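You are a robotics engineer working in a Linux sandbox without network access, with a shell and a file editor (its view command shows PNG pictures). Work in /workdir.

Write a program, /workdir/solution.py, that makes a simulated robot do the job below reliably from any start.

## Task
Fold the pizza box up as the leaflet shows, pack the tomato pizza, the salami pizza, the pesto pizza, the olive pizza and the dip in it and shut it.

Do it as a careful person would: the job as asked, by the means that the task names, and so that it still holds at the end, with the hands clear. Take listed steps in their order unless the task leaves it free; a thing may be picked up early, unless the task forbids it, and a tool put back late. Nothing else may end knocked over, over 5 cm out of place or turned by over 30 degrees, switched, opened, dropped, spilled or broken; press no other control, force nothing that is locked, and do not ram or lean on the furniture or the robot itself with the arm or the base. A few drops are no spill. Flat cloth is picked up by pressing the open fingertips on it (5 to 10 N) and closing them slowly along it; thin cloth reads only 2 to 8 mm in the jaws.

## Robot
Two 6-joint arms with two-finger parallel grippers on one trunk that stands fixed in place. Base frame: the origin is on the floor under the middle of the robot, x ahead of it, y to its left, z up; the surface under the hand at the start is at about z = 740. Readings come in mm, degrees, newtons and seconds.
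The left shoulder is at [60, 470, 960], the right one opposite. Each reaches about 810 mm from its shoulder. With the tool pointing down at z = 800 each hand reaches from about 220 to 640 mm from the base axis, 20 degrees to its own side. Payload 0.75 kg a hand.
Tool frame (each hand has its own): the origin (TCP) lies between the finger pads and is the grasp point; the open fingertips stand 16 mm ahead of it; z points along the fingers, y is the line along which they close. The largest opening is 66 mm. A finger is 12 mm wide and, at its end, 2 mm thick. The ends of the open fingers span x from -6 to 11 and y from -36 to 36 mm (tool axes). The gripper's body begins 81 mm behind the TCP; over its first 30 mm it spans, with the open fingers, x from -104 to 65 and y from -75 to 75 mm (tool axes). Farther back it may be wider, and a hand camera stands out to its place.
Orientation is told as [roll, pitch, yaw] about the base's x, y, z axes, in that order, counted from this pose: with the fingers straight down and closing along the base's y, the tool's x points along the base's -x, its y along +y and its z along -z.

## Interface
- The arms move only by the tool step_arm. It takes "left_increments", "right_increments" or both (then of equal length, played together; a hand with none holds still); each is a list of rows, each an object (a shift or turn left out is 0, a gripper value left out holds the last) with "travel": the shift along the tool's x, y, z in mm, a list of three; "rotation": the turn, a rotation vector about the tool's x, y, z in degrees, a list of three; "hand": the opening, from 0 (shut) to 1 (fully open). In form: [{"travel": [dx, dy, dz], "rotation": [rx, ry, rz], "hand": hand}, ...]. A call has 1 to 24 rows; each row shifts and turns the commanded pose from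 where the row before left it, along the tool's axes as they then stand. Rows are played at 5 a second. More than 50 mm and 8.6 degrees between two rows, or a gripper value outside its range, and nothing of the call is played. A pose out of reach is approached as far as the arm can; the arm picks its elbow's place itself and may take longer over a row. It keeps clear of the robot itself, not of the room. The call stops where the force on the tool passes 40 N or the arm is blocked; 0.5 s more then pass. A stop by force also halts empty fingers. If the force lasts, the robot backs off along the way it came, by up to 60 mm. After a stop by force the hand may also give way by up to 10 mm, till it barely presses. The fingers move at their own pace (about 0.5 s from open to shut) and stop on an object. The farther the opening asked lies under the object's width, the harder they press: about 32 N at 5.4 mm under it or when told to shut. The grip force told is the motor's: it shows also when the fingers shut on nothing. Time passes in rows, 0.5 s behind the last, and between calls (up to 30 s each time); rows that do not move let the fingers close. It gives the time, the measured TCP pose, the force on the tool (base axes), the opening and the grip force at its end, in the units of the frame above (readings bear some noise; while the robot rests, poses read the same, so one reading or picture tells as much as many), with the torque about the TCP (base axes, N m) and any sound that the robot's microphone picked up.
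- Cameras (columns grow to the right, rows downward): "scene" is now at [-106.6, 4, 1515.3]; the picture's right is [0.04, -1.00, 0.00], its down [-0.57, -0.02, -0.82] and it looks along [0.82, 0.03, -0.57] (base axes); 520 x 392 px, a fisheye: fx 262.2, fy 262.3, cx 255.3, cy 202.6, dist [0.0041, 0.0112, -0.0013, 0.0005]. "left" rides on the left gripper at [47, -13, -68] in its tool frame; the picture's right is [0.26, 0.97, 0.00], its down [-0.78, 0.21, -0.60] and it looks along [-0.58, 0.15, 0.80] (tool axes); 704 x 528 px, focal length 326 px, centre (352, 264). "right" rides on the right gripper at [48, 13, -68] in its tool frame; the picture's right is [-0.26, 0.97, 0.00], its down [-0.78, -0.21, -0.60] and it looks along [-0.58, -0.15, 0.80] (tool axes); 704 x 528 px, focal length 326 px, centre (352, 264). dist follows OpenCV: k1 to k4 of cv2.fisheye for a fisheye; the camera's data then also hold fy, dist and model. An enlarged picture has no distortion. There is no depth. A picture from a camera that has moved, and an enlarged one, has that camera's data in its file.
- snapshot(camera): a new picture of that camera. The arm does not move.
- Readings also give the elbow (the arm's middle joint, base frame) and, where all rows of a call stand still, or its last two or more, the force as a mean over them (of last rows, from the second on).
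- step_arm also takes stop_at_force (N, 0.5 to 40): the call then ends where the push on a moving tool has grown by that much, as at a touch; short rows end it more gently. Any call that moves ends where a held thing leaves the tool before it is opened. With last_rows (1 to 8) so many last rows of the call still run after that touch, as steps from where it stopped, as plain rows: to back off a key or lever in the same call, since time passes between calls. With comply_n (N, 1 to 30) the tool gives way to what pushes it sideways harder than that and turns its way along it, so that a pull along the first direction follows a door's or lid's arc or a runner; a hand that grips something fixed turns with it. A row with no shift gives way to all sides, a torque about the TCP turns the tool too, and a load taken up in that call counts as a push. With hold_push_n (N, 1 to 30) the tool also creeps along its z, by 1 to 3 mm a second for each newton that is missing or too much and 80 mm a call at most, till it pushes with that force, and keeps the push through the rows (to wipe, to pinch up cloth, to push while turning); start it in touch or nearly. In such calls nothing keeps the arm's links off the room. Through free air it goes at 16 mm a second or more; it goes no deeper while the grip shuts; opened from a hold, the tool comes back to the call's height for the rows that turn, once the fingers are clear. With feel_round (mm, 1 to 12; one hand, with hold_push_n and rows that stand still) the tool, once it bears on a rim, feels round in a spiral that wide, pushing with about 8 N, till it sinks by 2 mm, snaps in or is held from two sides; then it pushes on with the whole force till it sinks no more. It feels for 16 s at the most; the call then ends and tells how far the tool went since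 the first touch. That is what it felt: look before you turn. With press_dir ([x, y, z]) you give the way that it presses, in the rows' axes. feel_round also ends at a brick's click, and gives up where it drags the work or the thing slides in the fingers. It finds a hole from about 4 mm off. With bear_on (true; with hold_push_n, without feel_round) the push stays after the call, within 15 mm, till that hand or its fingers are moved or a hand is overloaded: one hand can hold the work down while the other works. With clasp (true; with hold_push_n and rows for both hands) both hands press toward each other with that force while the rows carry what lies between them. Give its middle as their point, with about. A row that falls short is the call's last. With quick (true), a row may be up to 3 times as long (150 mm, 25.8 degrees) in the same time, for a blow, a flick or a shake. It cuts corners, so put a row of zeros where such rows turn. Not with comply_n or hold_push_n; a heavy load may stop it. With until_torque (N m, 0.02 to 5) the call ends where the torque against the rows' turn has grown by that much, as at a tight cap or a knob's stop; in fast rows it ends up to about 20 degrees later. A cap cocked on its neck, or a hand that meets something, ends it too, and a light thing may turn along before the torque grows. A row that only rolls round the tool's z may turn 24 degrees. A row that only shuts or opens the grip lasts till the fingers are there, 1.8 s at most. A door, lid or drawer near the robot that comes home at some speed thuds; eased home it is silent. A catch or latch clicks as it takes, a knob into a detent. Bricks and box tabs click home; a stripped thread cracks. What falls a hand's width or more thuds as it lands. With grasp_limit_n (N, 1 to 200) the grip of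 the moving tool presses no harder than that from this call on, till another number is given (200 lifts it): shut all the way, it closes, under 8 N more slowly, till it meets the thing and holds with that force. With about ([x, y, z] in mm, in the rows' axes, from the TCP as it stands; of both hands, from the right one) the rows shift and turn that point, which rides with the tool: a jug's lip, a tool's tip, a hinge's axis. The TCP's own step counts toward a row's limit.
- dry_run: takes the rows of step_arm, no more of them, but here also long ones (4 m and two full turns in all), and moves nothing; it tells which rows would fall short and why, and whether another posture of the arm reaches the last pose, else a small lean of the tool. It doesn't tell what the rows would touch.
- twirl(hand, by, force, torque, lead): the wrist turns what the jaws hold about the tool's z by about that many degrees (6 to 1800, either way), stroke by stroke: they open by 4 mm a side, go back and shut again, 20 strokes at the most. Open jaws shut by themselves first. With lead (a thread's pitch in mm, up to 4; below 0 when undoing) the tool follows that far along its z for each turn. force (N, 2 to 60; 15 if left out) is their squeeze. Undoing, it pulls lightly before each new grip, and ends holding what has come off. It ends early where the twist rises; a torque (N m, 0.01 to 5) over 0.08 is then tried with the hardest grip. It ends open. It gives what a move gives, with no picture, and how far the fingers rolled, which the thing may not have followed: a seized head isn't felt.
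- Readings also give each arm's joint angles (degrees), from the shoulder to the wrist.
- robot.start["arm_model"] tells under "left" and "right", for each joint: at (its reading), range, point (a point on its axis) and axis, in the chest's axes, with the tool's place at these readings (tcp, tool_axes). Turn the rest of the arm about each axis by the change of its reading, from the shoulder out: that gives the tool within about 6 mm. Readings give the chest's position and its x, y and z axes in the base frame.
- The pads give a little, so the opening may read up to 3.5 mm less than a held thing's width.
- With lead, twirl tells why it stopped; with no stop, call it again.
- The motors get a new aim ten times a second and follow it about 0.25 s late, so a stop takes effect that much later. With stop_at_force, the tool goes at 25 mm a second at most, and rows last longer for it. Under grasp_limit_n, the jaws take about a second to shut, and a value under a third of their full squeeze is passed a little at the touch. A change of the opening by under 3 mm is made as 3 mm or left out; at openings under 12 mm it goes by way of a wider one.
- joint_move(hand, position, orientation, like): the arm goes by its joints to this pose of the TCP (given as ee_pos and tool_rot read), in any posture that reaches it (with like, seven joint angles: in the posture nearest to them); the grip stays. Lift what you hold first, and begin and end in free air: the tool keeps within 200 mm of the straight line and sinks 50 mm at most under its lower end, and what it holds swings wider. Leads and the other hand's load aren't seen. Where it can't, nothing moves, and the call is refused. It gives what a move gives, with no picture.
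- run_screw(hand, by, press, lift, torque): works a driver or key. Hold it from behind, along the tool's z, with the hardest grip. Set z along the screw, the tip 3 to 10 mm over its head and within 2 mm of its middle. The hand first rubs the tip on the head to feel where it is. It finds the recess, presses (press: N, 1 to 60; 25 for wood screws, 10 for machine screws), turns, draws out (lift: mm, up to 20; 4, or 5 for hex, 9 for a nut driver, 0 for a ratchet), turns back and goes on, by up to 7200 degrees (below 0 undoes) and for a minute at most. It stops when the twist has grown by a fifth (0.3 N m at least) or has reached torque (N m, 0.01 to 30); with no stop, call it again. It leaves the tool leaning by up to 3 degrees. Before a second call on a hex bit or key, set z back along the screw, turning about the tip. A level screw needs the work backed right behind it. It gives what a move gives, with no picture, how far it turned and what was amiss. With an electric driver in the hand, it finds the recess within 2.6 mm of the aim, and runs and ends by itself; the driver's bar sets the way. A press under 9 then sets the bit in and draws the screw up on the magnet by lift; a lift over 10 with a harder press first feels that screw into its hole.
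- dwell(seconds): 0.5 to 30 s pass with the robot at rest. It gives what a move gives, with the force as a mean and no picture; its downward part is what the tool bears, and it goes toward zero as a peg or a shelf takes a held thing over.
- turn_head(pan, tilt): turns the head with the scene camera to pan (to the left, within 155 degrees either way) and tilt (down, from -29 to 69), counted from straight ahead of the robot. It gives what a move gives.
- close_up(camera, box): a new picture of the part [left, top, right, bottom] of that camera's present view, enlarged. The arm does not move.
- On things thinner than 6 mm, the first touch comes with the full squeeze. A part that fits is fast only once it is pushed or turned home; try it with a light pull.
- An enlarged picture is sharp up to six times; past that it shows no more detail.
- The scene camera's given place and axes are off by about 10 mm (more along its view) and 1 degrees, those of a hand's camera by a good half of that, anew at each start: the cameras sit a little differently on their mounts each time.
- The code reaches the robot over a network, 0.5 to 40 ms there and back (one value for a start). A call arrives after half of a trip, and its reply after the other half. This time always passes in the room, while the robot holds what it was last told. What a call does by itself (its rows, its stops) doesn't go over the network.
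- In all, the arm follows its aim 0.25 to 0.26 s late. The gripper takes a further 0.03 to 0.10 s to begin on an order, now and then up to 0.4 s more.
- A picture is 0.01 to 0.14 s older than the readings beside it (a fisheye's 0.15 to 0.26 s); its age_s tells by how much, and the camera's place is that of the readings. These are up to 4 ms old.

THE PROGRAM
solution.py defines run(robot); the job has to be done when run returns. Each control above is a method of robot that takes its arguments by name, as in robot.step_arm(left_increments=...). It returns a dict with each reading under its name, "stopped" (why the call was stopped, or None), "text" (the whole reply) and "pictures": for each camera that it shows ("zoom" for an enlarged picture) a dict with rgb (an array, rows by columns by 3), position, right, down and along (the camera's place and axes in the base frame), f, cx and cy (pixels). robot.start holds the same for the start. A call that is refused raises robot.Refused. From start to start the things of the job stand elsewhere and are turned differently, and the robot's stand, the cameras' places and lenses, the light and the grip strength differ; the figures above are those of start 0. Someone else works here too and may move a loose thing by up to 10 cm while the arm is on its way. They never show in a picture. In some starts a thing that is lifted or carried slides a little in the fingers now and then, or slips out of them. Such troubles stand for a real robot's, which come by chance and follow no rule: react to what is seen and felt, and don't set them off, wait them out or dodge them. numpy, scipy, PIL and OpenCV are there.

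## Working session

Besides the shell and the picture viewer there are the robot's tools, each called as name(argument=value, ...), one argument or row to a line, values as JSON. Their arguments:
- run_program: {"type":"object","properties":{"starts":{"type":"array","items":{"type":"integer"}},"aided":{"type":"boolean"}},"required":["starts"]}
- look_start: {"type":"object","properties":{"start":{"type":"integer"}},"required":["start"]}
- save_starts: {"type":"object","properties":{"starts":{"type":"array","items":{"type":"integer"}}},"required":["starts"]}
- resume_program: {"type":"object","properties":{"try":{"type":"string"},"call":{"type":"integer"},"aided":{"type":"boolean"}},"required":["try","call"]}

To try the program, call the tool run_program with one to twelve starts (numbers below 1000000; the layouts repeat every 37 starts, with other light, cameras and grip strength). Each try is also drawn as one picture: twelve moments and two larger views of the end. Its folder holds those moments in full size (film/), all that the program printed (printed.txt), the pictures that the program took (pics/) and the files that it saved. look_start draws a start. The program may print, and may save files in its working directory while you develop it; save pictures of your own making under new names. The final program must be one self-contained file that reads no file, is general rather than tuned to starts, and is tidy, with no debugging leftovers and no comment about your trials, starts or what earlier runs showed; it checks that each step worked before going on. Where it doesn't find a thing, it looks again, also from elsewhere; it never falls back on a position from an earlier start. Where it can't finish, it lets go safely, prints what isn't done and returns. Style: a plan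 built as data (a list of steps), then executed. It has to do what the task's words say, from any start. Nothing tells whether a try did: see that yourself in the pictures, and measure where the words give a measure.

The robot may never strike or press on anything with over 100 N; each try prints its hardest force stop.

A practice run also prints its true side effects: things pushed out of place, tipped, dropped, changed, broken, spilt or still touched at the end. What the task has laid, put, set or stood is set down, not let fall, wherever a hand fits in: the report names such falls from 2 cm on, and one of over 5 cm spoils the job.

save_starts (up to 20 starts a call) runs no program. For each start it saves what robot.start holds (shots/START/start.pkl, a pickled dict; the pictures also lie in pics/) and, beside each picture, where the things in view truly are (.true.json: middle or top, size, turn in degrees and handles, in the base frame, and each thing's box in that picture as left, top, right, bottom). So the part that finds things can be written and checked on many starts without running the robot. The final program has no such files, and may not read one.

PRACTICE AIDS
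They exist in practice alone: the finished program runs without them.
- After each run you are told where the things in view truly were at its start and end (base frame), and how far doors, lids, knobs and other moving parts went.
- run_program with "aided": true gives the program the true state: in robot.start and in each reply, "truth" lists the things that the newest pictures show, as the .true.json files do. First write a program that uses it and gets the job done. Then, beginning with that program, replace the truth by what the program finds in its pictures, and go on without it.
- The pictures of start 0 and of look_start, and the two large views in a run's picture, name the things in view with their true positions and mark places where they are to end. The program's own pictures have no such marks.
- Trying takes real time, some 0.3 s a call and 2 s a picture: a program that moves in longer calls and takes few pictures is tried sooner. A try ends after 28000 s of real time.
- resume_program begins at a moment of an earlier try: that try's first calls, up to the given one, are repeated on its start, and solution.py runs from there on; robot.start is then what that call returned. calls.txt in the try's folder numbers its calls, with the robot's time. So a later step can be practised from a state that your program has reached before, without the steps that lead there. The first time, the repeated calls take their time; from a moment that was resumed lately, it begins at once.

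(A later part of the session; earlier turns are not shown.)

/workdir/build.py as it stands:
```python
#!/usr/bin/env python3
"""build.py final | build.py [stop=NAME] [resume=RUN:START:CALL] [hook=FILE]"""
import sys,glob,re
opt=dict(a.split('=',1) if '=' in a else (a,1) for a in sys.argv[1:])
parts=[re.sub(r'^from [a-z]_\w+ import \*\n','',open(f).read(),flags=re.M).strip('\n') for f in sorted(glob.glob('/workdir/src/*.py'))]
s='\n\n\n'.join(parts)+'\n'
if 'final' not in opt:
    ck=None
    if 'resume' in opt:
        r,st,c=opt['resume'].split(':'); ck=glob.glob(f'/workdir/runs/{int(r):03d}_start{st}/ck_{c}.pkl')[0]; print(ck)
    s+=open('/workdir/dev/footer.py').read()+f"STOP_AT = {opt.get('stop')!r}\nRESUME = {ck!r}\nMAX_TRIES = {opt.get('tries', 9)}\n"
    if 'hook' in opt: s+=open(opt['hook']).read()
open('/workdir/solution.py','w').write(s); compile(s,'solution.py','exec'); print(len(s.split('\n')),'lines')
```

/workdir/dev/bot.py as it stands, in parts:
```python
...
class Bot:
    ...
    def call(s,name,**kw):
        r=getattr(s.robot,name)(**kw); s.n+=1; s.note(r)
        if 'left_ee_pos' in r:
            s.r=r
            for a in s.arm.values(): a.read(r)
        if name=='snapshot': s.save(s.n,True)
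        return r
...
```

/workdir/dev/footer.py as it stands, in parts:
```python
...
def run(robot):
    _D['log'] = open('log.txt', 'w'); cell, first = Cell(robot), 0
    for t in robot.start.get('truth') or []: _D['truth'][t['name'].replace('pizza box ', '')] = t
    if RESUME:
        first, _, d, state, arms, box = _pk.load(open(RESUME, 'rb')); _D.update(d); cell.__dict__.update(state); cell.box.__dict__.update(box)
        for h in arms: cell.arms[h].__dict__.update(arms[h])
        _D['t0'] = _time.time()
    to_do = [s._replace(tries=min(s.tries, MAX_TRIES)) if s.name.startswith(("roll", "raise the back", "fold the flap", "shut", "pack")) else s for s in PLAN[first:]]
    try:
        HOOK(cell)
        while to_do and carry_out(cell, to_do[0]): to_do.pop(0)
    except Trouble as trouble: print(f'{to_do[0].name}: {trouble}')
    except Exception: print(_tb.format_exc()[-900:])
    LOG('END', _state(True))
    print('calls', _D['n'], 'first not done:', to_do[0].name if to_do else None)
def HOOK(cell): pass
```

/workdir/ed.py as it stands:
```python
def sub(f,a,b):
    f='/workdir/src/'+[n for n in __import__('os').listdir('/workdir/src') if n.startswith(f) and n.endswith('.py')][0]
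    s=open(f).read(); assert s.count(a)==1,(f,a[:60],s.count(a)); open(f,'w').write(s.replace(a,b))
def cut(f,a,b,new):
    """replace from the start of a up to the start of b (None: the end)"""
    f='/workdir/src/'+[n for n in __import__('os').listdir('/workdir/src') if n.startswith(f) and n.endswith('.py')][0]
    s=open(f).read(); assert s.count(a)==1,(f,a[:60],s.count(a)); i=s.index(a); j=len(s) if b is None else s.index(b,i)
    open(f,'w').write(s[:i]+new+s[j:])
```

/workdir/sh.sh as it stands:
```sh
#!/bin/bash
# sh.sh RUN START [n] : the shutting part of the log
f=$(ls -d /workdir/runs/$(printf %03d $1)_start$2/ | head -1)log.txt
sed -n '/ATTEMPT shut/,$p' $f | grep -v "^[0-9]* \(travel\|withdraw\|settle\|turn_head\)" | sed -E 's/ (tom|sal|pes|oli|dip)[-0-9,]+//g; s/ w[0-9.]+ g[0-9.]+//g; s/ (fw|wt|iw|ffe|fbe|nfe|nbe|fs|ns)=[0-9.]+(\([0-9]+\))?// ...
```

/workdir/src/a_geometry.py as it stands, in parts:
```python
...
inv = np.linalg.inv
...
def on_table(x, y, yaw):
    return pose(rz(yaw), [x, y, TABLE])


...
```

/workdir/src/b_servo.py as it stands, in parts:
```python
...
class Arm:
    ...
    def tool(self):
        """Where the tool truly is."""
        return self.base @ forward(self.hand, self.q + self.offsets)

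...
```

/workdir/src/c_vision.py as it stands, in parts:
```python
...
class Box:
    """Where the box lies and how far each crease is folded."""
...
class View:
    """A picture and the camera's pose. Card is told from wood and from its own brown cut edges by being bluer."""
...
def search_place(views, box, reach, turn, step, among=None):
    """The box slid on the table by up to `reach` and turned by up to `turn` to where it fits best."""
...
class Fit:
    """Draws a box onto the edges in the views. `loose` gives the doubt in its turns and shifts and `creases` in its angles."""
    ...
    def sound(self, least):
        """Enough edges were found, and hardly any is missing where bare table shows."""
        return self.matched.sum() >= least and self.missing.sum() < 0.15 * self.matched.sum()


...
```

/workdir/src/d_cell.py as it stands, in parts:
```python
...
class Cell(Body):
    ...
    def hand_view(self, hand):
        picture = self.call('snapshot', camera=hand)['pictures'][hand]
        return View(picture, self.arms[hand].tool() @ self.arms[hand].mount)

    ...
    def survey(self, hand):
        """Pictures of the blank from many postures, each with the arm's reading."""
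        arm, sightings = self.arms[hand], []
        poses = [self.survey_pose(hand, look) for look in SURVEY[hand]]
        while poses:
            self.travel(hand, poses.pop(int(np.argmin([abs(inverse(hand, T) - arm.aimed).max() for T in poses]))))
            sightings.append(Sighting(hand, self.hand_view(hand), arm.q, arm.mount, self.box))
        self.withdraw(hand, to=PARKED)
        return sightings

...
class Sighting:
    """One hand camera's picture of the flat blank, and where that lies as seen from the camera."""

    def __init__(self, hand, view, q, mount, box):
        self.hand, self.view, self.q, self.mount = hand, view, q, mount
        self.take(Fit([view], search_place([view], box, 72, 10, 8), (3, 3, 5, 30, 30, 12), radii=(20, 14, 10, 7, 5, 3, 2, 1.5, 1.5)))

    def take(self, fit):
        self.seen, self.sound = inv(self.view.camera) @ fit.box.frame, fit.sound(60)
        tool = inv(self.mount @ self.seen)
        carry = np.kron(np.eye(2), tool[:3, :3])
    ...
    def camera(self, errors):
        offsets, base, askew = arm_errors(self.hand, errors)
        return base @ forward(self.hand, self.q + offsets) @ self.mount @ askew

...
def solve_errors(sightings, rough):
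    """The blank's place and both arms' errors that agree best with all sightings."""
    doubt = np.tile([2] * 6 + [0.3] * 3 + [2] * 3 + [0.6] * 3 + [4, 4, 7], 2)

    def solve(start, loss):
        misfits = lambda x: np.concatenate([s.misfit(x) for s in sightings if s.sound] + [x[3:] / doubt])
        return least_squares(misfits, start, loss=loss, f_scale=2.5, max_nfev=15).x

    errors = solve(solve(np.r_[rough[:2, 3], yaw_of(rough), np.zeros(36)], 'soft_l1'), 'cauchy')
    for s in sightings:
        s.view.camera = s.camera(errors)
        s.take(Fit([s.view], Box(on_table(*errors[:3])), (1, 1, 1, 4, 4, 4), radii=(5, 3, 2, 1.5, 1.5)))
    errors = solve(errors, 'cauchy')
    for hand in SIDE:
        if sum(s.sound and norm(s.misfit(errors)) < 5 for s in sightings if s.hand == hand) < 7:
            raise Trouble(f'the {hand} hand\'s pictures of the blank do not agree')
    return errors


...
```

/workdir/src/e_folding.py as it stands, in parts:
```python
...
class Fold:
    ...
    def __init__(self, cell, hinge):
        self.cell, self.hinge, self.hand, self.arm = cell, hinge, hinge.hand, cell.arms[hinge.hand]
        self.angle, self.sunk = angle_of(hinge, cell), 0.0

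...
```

```bash
cd /workdir && python3 - <<'EOF'
from ed import *
sub('d',"sightings.append(Sighting(hand, self.hand_view(hand), arm.q, arm.mount, self.box))","sightings.append(Sighting(arm, self.call('snapshot', camera=hand)['pictures'][hand], self.box))")
sub('d',"""    def __init__(self, hand, view, q, mount, box):
        self.hand, self.view, self.q, self.mount = hand, view, q, mount
        self.take(Fit([view], search_place([view], box, 72, 10, 8), (3, 3, 5, 30, 30, 12), radii=(20, 14, 10, 7, 5, 3, 2, 1.5, 1.5)))

    def take(self, fit):
        self.seen, self.sound = inv(self.view.camera) @ fit.box.frame, fit.sound(60)
""","""    def __init__(self, arm, picture, box):
        self.hand, self.picture, self.q, self.mount = arm.hand, picture, arm.q, arm.mount
        view = View(picture, arm.tool() @ arm.mount)
        self.measure(view, search_place([view], box, 72, 10, 8), (3, 3, 5, 30, 30, 12), (20, 14, 10, 7, 5, 3, 2, 1.5, 1.5))

    def measure(self, view, box, loose, radii):
        fit = Fit([view], box, loose, radii=radii)
        self.seen, self.sound = inv(view.camera) @ fit.box.frame, fit.sound(60)
""")
sub('d',"""        s.view.camera = s.camera(errors)
        s.take(Fit([s.view], Box(on_table(*errors[:3])), (1, 1, 1, 4, 4, 4), radii=(5, 3, 2, 1.5, 1.5)))
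""","""        s.measure(View(s.picture, s.camera(errors)), Box(on_table(*errors[:3])), (1, 1, 1, 4, 4, 4), (5, 3, 2, 1.5, 1.5))
""")
EOF
sed -i "s/print('calls', _D\['n'\], 'first not done:'/import resource; print('MB', resource.getrusage(0).ru_maxrss \/\/ 1024, 'calls', _D['n'], 'first not done:'/" dev/footer.py; grep -n "resource" dev/footer.py | cut -c1-150; cat src/g_packing.py; ./build.py "stop=raise the far"
```

```text
82:    import resource; print('MB', resource.getrusage(0).ru_maxrss // 1024, 'calls', _D['n'], 'first not done:', to_do[0].name if to_do else None)
from f_lid import *


# ---------------------------------------------------------------------------- finding the food

LYING = (0.01, 0.01, 20, 20, 20, 0.01)
# From where a hand's camera overlooks the table: the hand, its place and how far it points ahead.
OVERLOOKS = [('right', (290, -70, 960), 0), ('right', (450, -230, 960), 15), ('left', (450, 150, 1000), 15), ('left', (320, 200, 1020), 0)]


def resting(cell, frame):
    """The frame set level on what is under it."""
    (x, y), (edge, slope, right_end, left_end) = frame[:2, 3], cell.board
    on_board = right_end < y < left_end and 0 < x - edge - slope * y < 90
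    return pose(rz(yaw_of(frame)), [x, y, TABLE + 3 if cell.in_box(frame) else BOARD if on_board else TABLE])


def spot(cell, name, view, frame, reach, loose=LYING):
    """Where the view shows this food within reach of the frame, or None."""
    food = FOOD[name]
    for within in (reach, 14):
        frame = food.search(view, resting(cell, frame)[:3, 3], within)
    frame, likeness = food.fit(view, frame, loose)
    return frame if likeness > 0.66 else None


def food_views(cell):
    """Views of the box, of the board and, from the hands, of what the head can't see: each with its middle and reach."""
    edge, slope, right_end, left_end = cell.board
    y = (right_end + left_end) / 2
    box, board = (cell.box.frame, [100, 100], 100), (shift(edge + slope * y, y, BOARD), [120, 330], 330)
    for frame, half, reach in ([box] if cell.notes.get('packing') else []) + [board]:
        yield cell.head_view(apply(frame, level_grid(half, 20)).reshape(-1, 3)), frame, reach
        cell.withdraw(*SIDE, to=PARKED)
    yield cell.table_view(), shift(420, 0, TABLE), 420
    for hand, place, ahead in OVERLOOKS:
        cell.travel(hand, pose(ry(-ahead) @ DOWN, place))
        view = cell.hand_view(hand)
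        cell.withdraw(hand, to=PARKED)
        yield view, shift(place[0] + 50, place[1], TABLE), 250


def find_food(cell):
    """Looks for the food that has been handled or lies in the box, till all of it is found."""
    cell.food = {name: frame for name, frame in cell.food.items() if not cell.in_box(frame)}
    views = food_views(cell)
    while len(cell.food) < len(FOOD) and (sight := next(views, None)):
        found = {name: spot(cell, name, *sight) for name in FOOD if name not in cell.food}
        cell.food.update({name: frame for name, frame in found.items() if frame is not None})


# ---------------------------------------------------------------------------- packing

SLOTS = [(u, v) for v in (51, -43) for u in (46, -46)]
MIDDLE = np.array([0, 4, 3])
GENTLE = 4  # a grip that leaves no dent


def packed(cell, name):
    """It lies in the box, clear of where the wings and the flap will come, and a pizza leaves room for the dip."""
    if name not in cell.food:
        return False
    food, frame = FOOD[name], inv(cell.box.frame) @ cell.food[name]
    u, v, _ = apply(frame, [[*(food.half * corner), 0] for corner in product((1, -1), repeat=2)]).T
    return abs(u).max() < 78.5 and -81 < v.min() < v.max() < 89 and (food.round or food.distance(frame, MIDDLE[None])[0] > 18)


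def free_slots(cell, name, hand):
    """Where in the box this food may go, nearest to the hand first: a free corner, or for the dip the widest gap."""
    def gaps(points):
        return np.min([np.full(len(points), 99)] + [FOOD[other].distance(inv(cell.box.frame) @ frame, points)
                                                   for other, frame in cell.food.items() if other != name], axis=0)

    if FOOD[name].round:
        points = MIDDLE + level_grid((12, 12), 0.5).reshape(-1, 3)
        return [points[np.argmax(gaps(points) - 0.1 * norm(points - MIDDLE, axis=1))][:2]]
    return [slot for slot in SLOTS[::-SIDE[hand]] if gaps(np.array([[*slot, 3]]))[0] > 18]


# How a hand holds food: which way its camera faces, how far it leans along the food's x, the point (x, z) of the food
# that is between the pads, and how far it is skewed and tipped to the side when it closes.
Grip = namedtuple('Grip', 'hand face lean x z skew tip', defaults=(0, 0))


def holding(food, grip):
    """The tool's pose in the food's frame."""
    R = rz(grip.skew) @ rx(grip.tip) @ ry(grip.lean) @ axes(-EZ, grip.face * EY)
    return tool_at(R, [grip.x, 0, grip.z], TIP - (9 if food.round else 4.5) * EZ)


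def taking(food, frame, grip):
    """The poses from which the hand looks at the food, comes down and grips."""
    T = frame @ holding(food, grip)
    return [up(back(T, 70), 35), up(T, 30), T]


def slot_frame(cell, slot, hand):
    return cell.box.frame @ pose(rz(-90 * SIDE[hand]), [*slot, 3])


def most_lean(slot, hand):
    """How far a hand may lean in the box without meeting the wall at its own end."""
    return 8 if slot[1] * SIDE[hand] < -25 else 22


def inward(cell, food, slot):
    """The ways across and along the box that lead from a pizza's slot toward the middle."""
    return (cell.box.frame[:3, :2] * -np.sign(slot) * (not food.round)).T


def laying(cell, food, slot, grip):
    """The poses that lower the food to a slot.

    The hand leans less than it may have to at the board, and the food rights itself as it lands. A pizza is also tipped
    toward the middle, so that the outer finger clears the side wall.
    """
    frame, (across, along) = slot_frame(cell, slot, grip.hand), inward(cell, food, slot)
    tipped = about(frame[:3, 3] + food.half[1] * across, np.cross(EZ, across), 10)
    T = tipped @ frame @ holding(food, grip._replace(lean=min(grip.lean, most_lean(slot, grip.hand)), skew=0, tip=0))
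    return [shift(*(d * (across + along) + dz * EZ)) @ T for d, dz in ((8, 75), (5, 26), (0, 15), (0, 0))]


def facing(frame, hand, turns):
    """The food's frame turned by one of these angles, in the order in which its x points best at the hand's shoulder."""
    frames = [frame @ pose(rz(turn), ZERO) for turn in turns]
    return sorted(frames, key=lambda frame: -frame[:3, 0] @ (shoulder(hand) - frame[:3, 3]))


def spare(cell, hand, poses, width, allowance=0):
    """The least that the arm's range and the hand's surroundings leave to spare in these poses."""
    reach = margin(hand, [cell.arms[hand].as_read(T) for T in poses])
    return reach if reach < 0 else min(reach, min(cell.clearance(hand, T, width) for T in poses) + allowance)


def plan_grip(cell, name, frame, hands):
    """The food's frame, the grip and the slot: the squarest and most upright way that leaves room enough, or else the most."""
    food, options, inside = FOOD[name], [], cell.in_box(frame)
    tweaks = [(0, 0, 0), (6, 0, 0), (0, 0, 4), (6, 0, 4), *product((6, 14), (10, 15), (4, 7))]
    if food.round or inside:
        tweaks = [(0, 0, tip) for tip in ((0,) if food.round else (0, 9, -9))]
    for hand, face, lean in product(hands, (1, -1), (8, 15, 22, 28, 34, 39, 45)):
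        if inside and lean > most_lean(apply(inv(cell.box.frame), frame[:3, 3]), hand):
            continue
        grip, slots = Grip(hand, face, lean, 0, 24 if food.round else 10.5), free_slots(cell, name, hand)
        if inside:
            slots = sorted(slots, key=lambda slot: norm(slot_frame(cell, slot, hand)[:2, 3] - frame[:2, 3]))[:1]
        rooms = [(min(spare(cell, hand, laying(cell, food, slot, grip), 49, 8), 3), slot) for slot in slots]
        room, slot = max(rooms, key=lambda option: option[0], default=(-99, None))
        for turned in facing(frame, hand, range(0, 360, 30))[:6] if food.round else facing(frame, hand, (0, 180))[:1]:
            s = np.sign(apply(inv(turned), shoulder(hand))[1])
            options += [(abs(lean - 13) + x + 3 * skew + 2 * abs(tip), room, turned, grip._replace(x=x, skew=s * skew, tip=-s * tip), slot)
                        for x, skew, tip in tweaks if skew or lean < 45]
    best, plan = -8, None
    for _, room, turned, grip, slot in sorted(options, key=lambda option: option[0]):
        if room > best + 0.5:
            poses = taking(food, turned, grip)
            room = min(room, spare(cell, grip.hand, poses + [up(poses[-1], 60)], OPEN, 1 + abs(grip.tip) / 4))
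        if room > best + 0.5:
            best, plan = room, (turned, grip, slot)
    if plan is None:
        raise Trouble(f'no hand can take the {name}')
    return plan


def close_in(cell, name):
    """Brings an open hand round the food, going by a last look from that hand."""
    food, frame = FOOD[name], cell.food.pop(name, None)
    for _ in range(3):
        if frame is None:
            break
        turned, grip, slot = plan_grip(cell, name, frame, SIDE)
        cell.withdraw(OTHER[grip.hand])
        cell.travel(grip.hand, taking(food, turned, grip)[0], OPEN, squeeze=200)
        before, frame = frame, spot(cell, name, cell.hand_view(grip.hand), frame, 120, (2, 2, 20, 20, 20, 4))
        if frame is not None and norm(frame[:3, 3] - before[:3, 3]) < 20:
            yaw = yaw_of(turned) if food.round else yaw_of(facing(frame, grip.hand, (0, 180))[0])
            turned, grip, slot = plan_grip(cell, name, pose(rz(yaw), frame[:3, 3]), [grip.hand])
            poses = taking(food, turned, grip)
            cell.travel(grip.hand, poses[0])
            cell.move(grip.hand, poses[1:], mm=15, within=1.5)
            return turned, grip, slot
    raise Trouble(f'the {name} is not where it was')


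def as_held(cell, food, grip):
    """The grip as the hand's camera shows it, for the food may have slid in the fingers."""
    arm = cell.arms[grip.hand]
    view, frame = cell.hand_view(grip.hand), arm.tool() @ inv(holding(food, grip))
    fits = [food.fit(view, frame @ shift(x, 0, 0), (2, 10, 2, 10, 1, 4)) for x in (0, -8, 8)]
    frame, likeness = max(fits, key=lambda fit: fit[1])
    x, _, z = apply(inv(frame) @ arm.tool() @ inv(holding(food, grip)), [grip.x, 0, grip.z])
    return grip._replace(x=x, z=max(z, grip.z - 2)) if likeness > 0.75 else grip


def holds_food(arm):
    return 33 < arm.width < 58


def let_go(cell, hand, room=ZERO):
    """Opens the fingers a little, mostly toward the side that has room, and lifts them out."""
    arm = cell.arms[hand]
    T, arm.load = shift(*(2.5 * room)) @ arm.goal, None
    cell.play({hand: [Row(T, min(arm.width + 11, OPEN), ZERO)] * 3}, squeeze=200)
    cell.move(hand, [up(T, 16), up(back(T, 50), 30)], mm=15)


def shove(cell, hand, frame, goal):
    """Slides the food in the fingers from its frame to the goal."""
    T = inv(frame) @ cell.arms[hand].goal
    shares = np.linspace(0, 1, steps_between(frame, goal, 3, 3) + 1)
    cell.play({hand: [Row(between(frame, goal, t) @ T) for t in shares]}, GENTLE, carrying=True)


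def nudge(cell, hand, frame):
    """Draws the food in the fingers a little nearer and turns it toward the arm, as far as the wrist's range allows."""
    arm, (x, y, _) = cell.arms[hand], apply(inv(frame), shoulder(hand))
    goals = [frame @ pose(rz(share * np.clip(atand(y, x), -35, 35)), 8 * unit([x, y, 0])) for share in (1, 0.6, 0.3, 0)]
    ranges = [min(margin(hand, [arm.as_read(T) for T in (arm.goal, goal @ inv(frame) @ arm.goal)]), 2) for goal in goals]
    shove(cell, hand, frame, goals[int(np.argmax(ranges))])


def carry(cell, name, grip, slot):
    """Lifts the food in the fingers and lowers it into its slot. If the way there fails, it is put back."""
    food, hand, careful = FOOD[name], grip.hand, dict(squeeze=GENTLE, carrying=True)
    arm = cell.arms[hand]
    home, arm.load = arm.goal, inv(holding(food, grip))
    try:
        cell.move(hand, [up(home, 4), up(home, 12), up(home, 50)], mm=15, **careful)
        cell.travel(hand, laying(cell, food, slot, grip)[0], **careful)
        poses = laying(cell, food, slot, as_held(cell, food, grip))
        if not holds_food(arm):
            raise Trouble(f'the {name} has slipped out of the fingers')
        cell.move(hand, poses[:-1], mm=15, within=1.2, **careful)
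        cell.move(hand, poses[-1:], mm=4, **careful)
    except Trouble:
        cell.play({hand: [Row(arm.goal, 0)] * 8}, GENTLE)
        if holds_food(arm):
            cell.travel(hand, up(home, 40), squeeze=GENTLE)
            cell.move(hand, [home], mm=8, squeeze=GENTLE)
            let_go(cell, hand)
        raise
    finally:
        arm.load = None


def pack(names, cell):
    """Takes the first of these that is not yet packed a stage farther.

    A pizza too far off for a square grip is first turned toward the arm, and one that lies near its slot is slid there.
    """
    name = next(name for name in names if not packed(cell, name))
    food, cell.notes['packing'] = FOOD[name], True
    frame, grip, slot = close_in(cell, name)
    hand, goal = grip.hand, slot_frame(cell, slot, grip.hand)
    for rows in (1, 4):
        cell.play({hand: [Row(cell.arms[hand].goal, 0)] * rows}, GENTLE)
    if not holds_food(cell.arms[hand]):
        raise Trouble(f'the {name} is not in the fingers')
    if grip.skew:
        nudge(cell, hand, frame)
        return let_go(cell, hand)
    if steps_between(frame, goal, 25, 25) == 1 and not food.round:
        shove(cell, hand, frame, up(goal, frame[2, 3] - goal[2, 3]))
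    else:
        carry(cell, name, grip._replace(tip=0), slot)
    let_go(cell, hand, inward(cell, food, slot)[0])
2317 lines
```

run_program(
  starts=[40],
  aided=true,
)

```text
start 40: the program ran to its end; ended at 129 s after 69 calls; force stops 0; side effects: none; picture: runs/111_start40/film.png
truly, at the start (base frame, mm): pizza box middle [300.0, 58.0, 741.0], turned -5.0 degrees; tomato pizza middle [552.0, 160.0, 759.0], turned -92.0 degrees; pizza box inside top [300.0, 59.0, 743.0], turned -5.0 degrees; salami pizza middle [544.0, 63.0, 759.0], turned -97.0 degrees; pesto pizza middle [535.0, -35.0, 759.0], turned -93.0 degrees; olive pizza middle [527.0, -132.0, 759.0], turned -98.0 degrees; dip middle [519.0, -223.0, 763.0], turned -95.0 degrees; pizza box right back ear middle [421.0, 164.0, 741.0], turned to 0.0 degrees (shut 90.0, open 0.0); pizza box back wall middle [310.0, 174.0, 741.0], turned to -0.0 degrees (shut 90.0, open 0.0); pizza box right lid wing middle [420.0, 280.0, 741.0], turned to 0.0 degrees (shut 90.0, open 0.0); pizza box lid middle [319.0, 285.0, 741.0], turned to 0.0 degrees (shut 90.0, open 0.0); pizza box right side middle [411.0, 49.0, 741.0], turned to 0.0 degrees (shut 90.0, open 0.0); microphone capsule middle [298.0, -722.0, 763.0], turned 180.0 degrees; capsule holder middle [298.0, -722.0, 748.0], turned -90.0 degrees; pizza box left lid wing middle [218.0, 297.0, 741.0], turned to 0.0 degrees (shut 90.0, open 0.0); microphone dock middle [378.0, -607.0, 755.0], turned -90.0 degrees
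truly, at the end (base frame, mm): pizza box middle [300.0, 58.0, 741.0], turned -5.0 degrees; tomato pizza middle [552.0, 160.0, 759.0], turned -92.0 degrees; pizza box inside top [300.0, 59.0, 743.0], turned -5.0 degrees; salami pizza middle [544.0, 63.0, 759.0], turned -97.0 degrees; pesto pizza middle [535.0, -35.0, 759.0], turned -93.0 degrees; olive pizza middle [527.0, -132.0, 759.0], turned -98.0 degrees; dip middle [519.0, -223.0, 763.0], turned -95.0 degrees; battery barrel middle [298.0, -397.0, 783.0], turned -90.0 degrees; microphone handle middle [418.0, -407.0, 792.0], turned -90.0 degrees; cell holder middle [298.0, -437.0, 753.0], turned -90.0 degrees; slim battery middle [298.0, -489.0, 769.0], turned 180.0 degrees; pizza box lid middle [319.0, 285.0, 741.0], turned to 0.0 degrees (shut 90.0, open 0.0); pizza box lid flap middle [327.0, 392.0, 741.0], turned to 0.0 degrees (shut 90.0, open 0.0); pizza box inner wall middle [286.0, -115.0, 741.0], turned to 0.0 degrees (shut 90.0, open 0.0); six-sided ring middle [448.0, -492.0, 744.0], turned -90.0 degrees; pizza box right lid wing middle [420.0, 280.0, 741.0], turned to 0.0 degrees (shut 90.0, open 0.0)
truly, parts that move: pizza box right back ear turns from 90 (shut) to 0 (open) degrees: 0 at the start, 0 to 0 on the way, 0 at the end; pizza box back wall turns from 90 (shut) to 0 (open) degrees: -0 at the start, -0 to -0 on the way, -0 at the end; pizza box right lid wing turns from 90 (shut) to 0 (open) degrees: 0 at the start, 0 to 0 on the way, 0 at the end; pizza box lid turns from 90 (shut) to 0 (open) degrees: 0 at the start, 0 to 0 on the way, 0 at the end; pizza box right side turns from 90 (shut) to 0 (open) degrees: 0 at the start, 0 to 0 on the way, 0 at the end; pizza box left lid wing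 turns from 90 (shut) to 0 (open) degrees: 0 at the start, 0 to 0 on the way, 0 at the end; pizza box lid flap turns from 90 (shut) to 0 (open) degrees: 0 at the start, 0 to 0 on the way, 0 at the end; pizza box left back ear turns from 90 (shut) to 0 (open) degrees: 0 at the start, 0 to 0 on the way, 0 at the end
raise the far side: stop here
MB 166 calls 69 first not done: raise the far side
```

```bash
cd /workdir && ./build.py && tail -4 solution.py && for s in 39 53; do ./sh.sh 110 $s 40 | grep "tuck\|RESULT" | cut -c1-140; done; python3 fin.py 110 2>/dev/null | grep -A3 "start39\|start53" | cut -c1-260
```

```text
2317 lines
def HOOK(cell): pass
STOP_AT = None
RESUME = None
MAX_TRIES = 9
953 tuck_flap l:e[ 3.7 -1.   4.8] F[-2.  6. 14.] r:e[-2.5 -2.5 -4.6] F[ 0. -3. -2.] bw=90 lid=69 
954 tuck_flap l:e[3.1 1.4 2.6] F[-0.  4.  7.] r:e[-2.8 -1.9 -3.8] F[ 1. -2. -0.] bw=87 lid=78 flap=98 
955 tuck_flap l:e[ 0.8  4.2 -5. ] F[0. 1. 2.] r:e[-1.8 -0.4 -0.2] F[ 1. -2.  1.] lid=90 flap=89 box335,-33,741,4,0 
956 tuck_flap l:e[-1.2  1.7 -5.5] F[ 2. -3. -2.]  
972 ==== RESULT 939 shut the box bw=89(87) lid=92(94) flap=61(85) ok t3403
972 tuck_flap l:e[-0.5 -3.1  1.2] F[-2.  5. 11.] r:e[ 0.7 -1.9 -0.4] F[ 2. -3. -1.] bw=90 lid=73 
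973 tuck_flap l:e[-1.6  1.6 -5.3] F[0. 2. 2.] r:e[ 1.  -0.5  3.2] F[ 0. -2.  2.] bw=87 lid=87 flap=90 box343,-34,741,5,0 
974 tuck_flap l:e[-1.2  0.3 -4.2] F[-4.  6.  6.] box343,-33,741,5,0 
987 ==== RESULT 958 shut the box bw=86(87) lid=93(95) flap=55(85) ok t3527
== 110_start39 raise the near side: stopped in row 4 (right hand): the force on the tool passed its limit at 43 N (the readings are from after the stop); the commanded pose is now the measured one / calls 972 first not done: None
   repeats: raise far side x4, raise near side x4, square far side x2, square near side x3
   tom 46,52 z752 y1 t0 | sal -43,52 z752 y0 t0 | pes -44,-49 z752 y3 t0 | oli 42,-46 z752 y0 t0 | dip -2,3 z756 y32 t0
   ['972 END fw=90 wt=82 iw=97 bw=87 lid=94 flap=85 fs=89 ffe=90 fbe=90 fwg=93 ns=89 nfe=90 nbe=90 nwg=93 box335,-33,741,4,0']
--
== 110_start53 calls 987 first not done: None
   repeats: raise far side x4, raise near side x3, square far side x3, square near side x2, fold in far wing x2
   tom 45,53 z752 y0 t0 | sal -45,52 z752 y0 t0 | pes 44,-42 z752 y-1 t0 | oli -44,-44 z752 y1 t0 | dip -2,5 z756 y27 t0
   ['987 END fw=90 wt=81 iw=98 bw=87 lid=95 flap=85 fs=90 ffe=90 fbe=89 fwg=95 ns=89 nfe=90 nbe=90 nwg=90 box343,-34,741,5,0']
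```

run_program(
  starts=[40,41,42,43,44,47,49,51,55,56],
  aided=true,
)

```text
start 40: the program ran to its end; ended at 1779 s after 1056 calls; force stops 0; side effects: none; picture: runs/112_start40/film.png
truly, at the start (base frame, mm): pizza box middle [300.0, 58.0, 741.0], turned -5.0 degrees; tomato pizza middle [552.0, 160.0, 759.0], turned -92.0 degrees; pizza box inside top [300.0, 59.0, 743.0], turned -5.0 degrees; salami pizza middle [544.0, 63.0, 759.0], turned -97.0 degrees; pesto pizza middle [535.0, -35.0, 759.0], turned -93.0 degrees; olive pizza middle [527.0, -132.0, 759.0], turned -98.0 degrees; dip middle [519.0, -223.0, 763.0], turned -95.0 degrees; pizza box right back ear middle [421.0, 164.0, 741.0], turned to 0.0 degrees (shut 90.0, open 0.0); pizza box back wall middle [310.0, 174.0, 741.0], turned to -0.0 degrees (shut 90.0, open 0.0); pizza box right lid wing middle [420.0, 280.0, 741.0], turned to 0.0 degrees (shut 90.0, open 0.0); pizza box lid middle [319.0, 285.0, 741.0], turned to 0.0 degrees (shut 90.0, open 0.0); pizza box right side middle [411.0, 49.0, 741.0], turned to 0.0 degrees (shut 90.0, open 0.0); microphone capsule middle [298.0, -722.0, 763.0], turned 180.0 degrees; capsule holder middle [298.0, -722.0, 748.0], turned -90.0 degrees; pizza box left lid wing middle [218.0, 297.0, 741.0], turned to 0.0 degrees (shut 90.0, open 0.0); microphone dock middle [378.0, -607.0, 755.0], turned -90.0 degrees
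truly, at the end (base frame, mm): battery barrel middle [298.0, -397.0, 783.0], turned -90.0 degrees; microphone handle middle [418.0, -407.0, 792.0], turned -90.0 degrees; slim battery middle [298.0, -449.0, 769.0], turned 180.0 degrees; cell holder middle [298.0, -437.0, 753.0], turned -90.0 degrees; pizza box wall top middle [345.0, -121.0, 792.0], turned to 84.2 degrees (shut 90.0, open 0.0); slim battery middle [298.0, -489.0, 769.0], turned 180.0 degrees; pizza box front wall middle [345.0, -124.0, 767.0], turned to 89.5 degrees (shut 90.0, open 0.0); pizza box inner wall middle [345.0, -117.0, 768.0], turned to 94.9 degrees (shut 90.0, open 0.0); pizza box lid flap middle [344.0, -112.0, 764.0], turned to 85.1 degrees (shut 90.0, open 0.0); six-sided ring middle [448.0, -492.0, 744.0], turned -90.0 degrees; pizza box lid middle [339.0, -25.0, 788.0], turned to 94.6 degrees (shut 90.0, open 0.0); pizza box left side middle [253.0, -38.0, 767.0], turned to 89.6 degrees (shut 90.0, open 0.0); pizza box left lid wing middle [256.0, -33.0, 769.0], turned to 88.2 degrees (shut 90.0, open 0.0); pizza box right side middle [425.0, -26.0, 767.0], turned to 89.6 degrees (shut 90.0, open 0.0); microphone dock middle [378.0, -607.0, 755.0], turned -90.0 degrees; pizza box back wall middle [333.0, 60.0, 767.0], turned to 87.6 degrees (shut 90.0, open 0.0)
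truly, parts that move: pizza box right back ear turns from 90 (shut) to 0 (open) degrees: 0 at the start, -27.8 to 152 on the way, 89.5 at the end; pizza box back wall turns from 90 (shut) to 0 (open) degrees: -0 at the start, -0 to 90.5 on the way, 87.6 at the end; pizza box right lid wing turns from 90 (shut) to 0 (open) degrees: 0 at the start, 0 to 157.6 on the way, 87.9 at the end; pizza box lid turns from 90 (shut) to 0 (open) degrees: 0 at the start, -1.1 to 94.6 on the way, 94.6 at the end; pizza box right side turns from 90 (shut) to 0 (open) degrees: 0 at the start, 0 to 148.1 on the way, 89.6 at the end; pizza box left lid wing turns from 90 (shut) to 0 (open) degrees: 0 at the start, 0 to 146.4 on the way, 88.2 at the end; pizza box lid flap turns from 90 (shut) to 0 (open) degrees: 0 at the start, 0 to 100.3 on the way, 85.1 at the end; pizza box left back ear turns from 90 (shut) to 0 (open) degrees: 0 at the start, -45.3 to 151.7 on the way, 89.6 at the end
MB 211 calls 1056 first not done: None

start 41: the program ran to its end; ended at 1606 s after 956 calls; force stops 1, the hardest at 40 N; side effects: none; picture: runs/112_start41/film.png
truly, at the start (base frame, mm): pizza box middle [317.0, -108.0, 741.0], turned 17.0 degrees; tomato pizza middle [533.0, 209.0, 759.0], turned -88.0 degrees; pizza box inside top [316.0, -107.0, 743.0], turned 17.0 degrees; salami pizza middle [531.0, 111.0, 759.0], turned -93.0 degrees; pesto pizza middle [528.0, 13.0, 759.0], turned -89.0 degrees; olive pizza middle [526.0, -85.0, 759.0], turned -94.0 degrees; dip middle [524.0, -176.0, 763.0], turned -91.0 degrees; pizza box right lid wing middle [347.0, 143.0, 741.0], turned to 0.0 degrees (shut 90.0, open 0.0); pizza box lid middle [251.0, 110.0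, 741.0], turned to 0.0 degrees (shut 90.0, open 0.0); pizza box right back ear middle [390.0, 35.0, 741.0], turned to 0.0 degrees (shut 90.0, open 0.0); pizza box back wall middle [283.0, 3.0, 741.0], turned to -0.0 degrees (shut 90.0, open 0.0); pizza box lid flap middle [220.0, 212.0, 741.0], turned to 0.0 degrees (shut 90.0, open 0.0); pizza box right side middle [424.0, -76.0, 741.0], turned to 0.0 degrees (shut 90.0, open 0.0); serving board middle [537.0, 19.0, 745.0], turned -91.0 degrees; pizza box front wall middle [350.0, -220.0, 741.0], turned to -0.0 degrees (shut 90.0, open 0.0); pizza box wall top middle [359.0, -247.0, 741.0], turned to -0.0 degrees (shut 90.0, open 0.0)
truly, at the end (base frame, mm): pizza box middle [336.0, -36.0, 741.0], turned 4.0 degrees; pizza box wall top middle [341.0, -124.0, 792.0], turned to 84.1 degrees (shut 90.0, open 0.0); battery barrel middle [298.0, -497.0, 783.0], turned -90.0 degrees; pizza box front wall middle [341.0, -128.0, 767.0], turned to 89.5 degrees (shut 90.0, open 0.0); pizza box left front ear middle [284.0, -128.0, 767.0], turned to 89.6 degrees (shut 90.0, open 0.0); pizza box inner wall middle [341.0, -121.0, 768.0], turned to 95.0 degrees (shut 90.0, open 0.0); microphone handle middle [418.0, -507.0, 792.0], turned -90.0 degrees; pizza box lid flap middle [341.0, -116.0, 764.0], turned to 85.2 degrees (shut 90.0, open 0.0); cell holder middle [298.0, -537.0, 753.0], turned -90.0 degrees; slim battery middle [298.0, -549.0, 769.0], turned 180.0 degrees; pizza box lid middle [335.0, -29.0, 788.0], turned to 94.6 degrees (shut 90.0, open 0.0); slim battery middle [298.0, -589.0, 769.0], turned 180.0 degrees; pizza box left side middle [249.0, -41.0, 767.0], turned to 89.6 degrees (shut 90.0, open 0.0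); pizza box left lid wing middle [253.0, -37.0, 769.0], turned to 89.1 degrees (shut 90.0, open 0.0); pizza box right side middle [422.0, -31.0, 767.0], turned to 89.6 degrees (shut 90.0, open 0.0); pizza box right lid wing middle [418.0, -26.0, 769.0], turned to 88.1 degrees (shut 90.0, open 0.0)
truly, parts that move: pizza box right lid wing turns from 90 (shut) to 0 (open) degrees: 0 at the start, 0 to 145.9 on the way, 88.1 at the end; pizza box lid turns from 90 (shut) to 0 (open) degrees: 0 at the start, -1.3 to 94.6 on the way, 94.6 at the end; pizza box right back ear turns from 90 (shut) to 0 (open) degrees: 0 at the start, -28.8 to 152.7 on the way, 89.5 at the end; pizza box back wall turns from 90 (shut) to 0 (open) degrees: -0 at the start, -0 to 90.5 on the way, 87.6 at the end; pizza box lid flap turns from 90 (shut) to 0 (open) degrees: 0 at the start, 0 to 101.5 on the way, 85.2 at the end; pizza box right side turns from 90 (shut) to 0 (open) degrees: 0 at the start, 0 to 148.6 on the way, 89.6 at the end; pizza box front wall turns from 90 (shut) to 0 (open) degrees: -0 at the start, -0.1 to 90.5 on the way, 89.5 at the end; pizza box wall top turns from 90 (shut) to 0 (open) degrees: -0 at the start, -0.1 to 84.3 on the way, 84.1 at the end
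raise the far side: stopped in row 2 (right hand): the force on the tool passed its limit at 40 N (the readings are from after the stop); the commanded pose is now the measured one
MB 187 calls 956 first not done: None

start 42: the program ran to its end; ended at 1600 s after 936 calls; force stops 0; side effects: none; picture: runs/112_start42/film.png
truly, at the start (base frame, mm): pizza box middle [291.0, -103.0, 741.0], turned -3.0 degrees; tomato pizza middle [563.0, 164.0, 759.0], turned -88.0 degrees; pizza box inside top [291.0, -102.0, 743.0], turned -3.0 degrees; salami pizza middle [560.0, 66.0, 759.0], turned -93.0 degrees; pesto pizza middle [558.0, -32.0, 759.0], turned -89.0 degrees; olive pizza middle [556.0, -130.0, 759.0], turned -94.0 degrees; dip middle [553.0, -221.0, 763.0], turned -91.0 degrees; pizza box lid middle [304.0, 124.0, 741.0], turned to 0.0 degrees (shut 90.0, open 0.0); pizza box right lid wing middle [405.0, 122.0, 741.0], turned to 0.0 degrees (shut 90.0, open 0.0); pizza box back wall middle [298.0, 13.0, 741.0], turned to -0.0 degrees (shut 90.0, open 0.0); pizza box right back ear middle [409.0, 6.0, 741.0], turned to 0.0 degrees (shut 90.0, open 0.0); pizza box lid flap middle [310.0, 231.0, 741.0], turned to 0.0 degrees (shut 90.0, open 0.0); pizza box right side middle [403.0, -110.0, 741.0], turned to 0.0 degrees (shut 90.0, open 0.0); pizza box front wall middle [284.0, -220.0, 741.0], turned to -0.0 degrees (shut 90.0, open 0.0); pizza box wall top middle [283.0, -248.0, 741.0], turned to -0.0 degrees (shut 90.0, open 0.0); pizza box right front ear middle [396.0, -227.0, 741.0], turned to -0.0 degrees (shut 90.0, open 0.0)
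truly, at the end (base frame, mm): pizza box middle [337.0, -31.0, 741.0], turned 4.0 degrees; pizza box wall top middle [343.0, -120.0, 792.0], turned to 83.0 degrees (shut 90.0, open 0.0); battery barrel middle [298.0, -497.0, 783.0], turned -90.0 degrees; pizza box front wall middle [343.0, -123.0, 767.0], turned to 89.5 degrees (shut 90.0, open 0.0); microphone handle middle [418.0, -507.0, 792.0], turned -90.0 degrees; pizza box left front ear middle [285.0, -123.0, 767.0], turned to 89.6 degrees (shut 90.0, open 0.0); pizza box inner wall middle [342.0, -116.0, 768.0], turned to 96.2 degrees (shut 90.0, open 0.0); pizza box lid flap middle [342.0, -111.0, 764.0], turned to 85.2 degrees (shut 90.0, open 0.0); cell holder middle [298.0, -537.0, 753.0], turned -90.0 degrees; slim battery middle [298.0, -549.0, 769.0], turned 180.0 degrees; pizza box lid middle [337.0, -24.0, 788.0], turned to 94.6 degrees (shut 90.0, open 0.0); slim battery middle [298.0, -589.0, 769.0], turned 180.0 degrees; pizza box left side middle [251.0, -37.0, 767.0], turned to 89.6 degrees (shut 90.0, open 0.0); pizza box left lid wing middle [255.0, -32.0, 769.0], turned to 90.9 degrees (shut 90.0, open 0.0); pizza box right side middle [424.0, -26.0, 767.0], turned to 89.6 degrees (shut 90.0, open 0.0); pizza box right lid wing middle [419.0, -22.0, 769.0], turned to 90.1 degrees (shut 90.0, open 0.0)
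truly, parts that move: pizza box lid turns from 90 (shut) to 0 (open) degrees: 0 at the start, -1.6 to 94.6 on the way, 94.6 at the end; pizza box right lid wing turns from 90 (shut) to 0 (open) degrees: 0 at the start, -0.1 to 158.9 on the way, 90.1 at the end; pizza box back wall turns from 90 (shut) to 0 (open) degrees: -0 at the start, -0.2 to 90.5 on the way, 87.6 at the end; pizza box right back ear turns from 90 (shut) to 0 (open) degrees: 0 at the start, -30.7 to 152.2 on the way, 89.4 at the end; pizza box lid flap turns from 90 (shut) to 0 (open) degrees: 0 at the start, 0 to 99.2 on the way, 85.2 at the end; pizza box right side turns from 90 (shut) to 0 (open) degrees: 0 at the start, 0 to 149 on the way, 89.6 at the end; pizza box front wall turns from 90 (shut) to 0 (open) degrees: -0 at the start, -0.1 to 90.6 on the way, 89.5 at the end; pizza box wall top turns from 90 (shut) to 0 (open) degrees: -0 at the start, -0.1 to 84.6 on the way, 83 at the end
MB 196 calls 936 first not done: None

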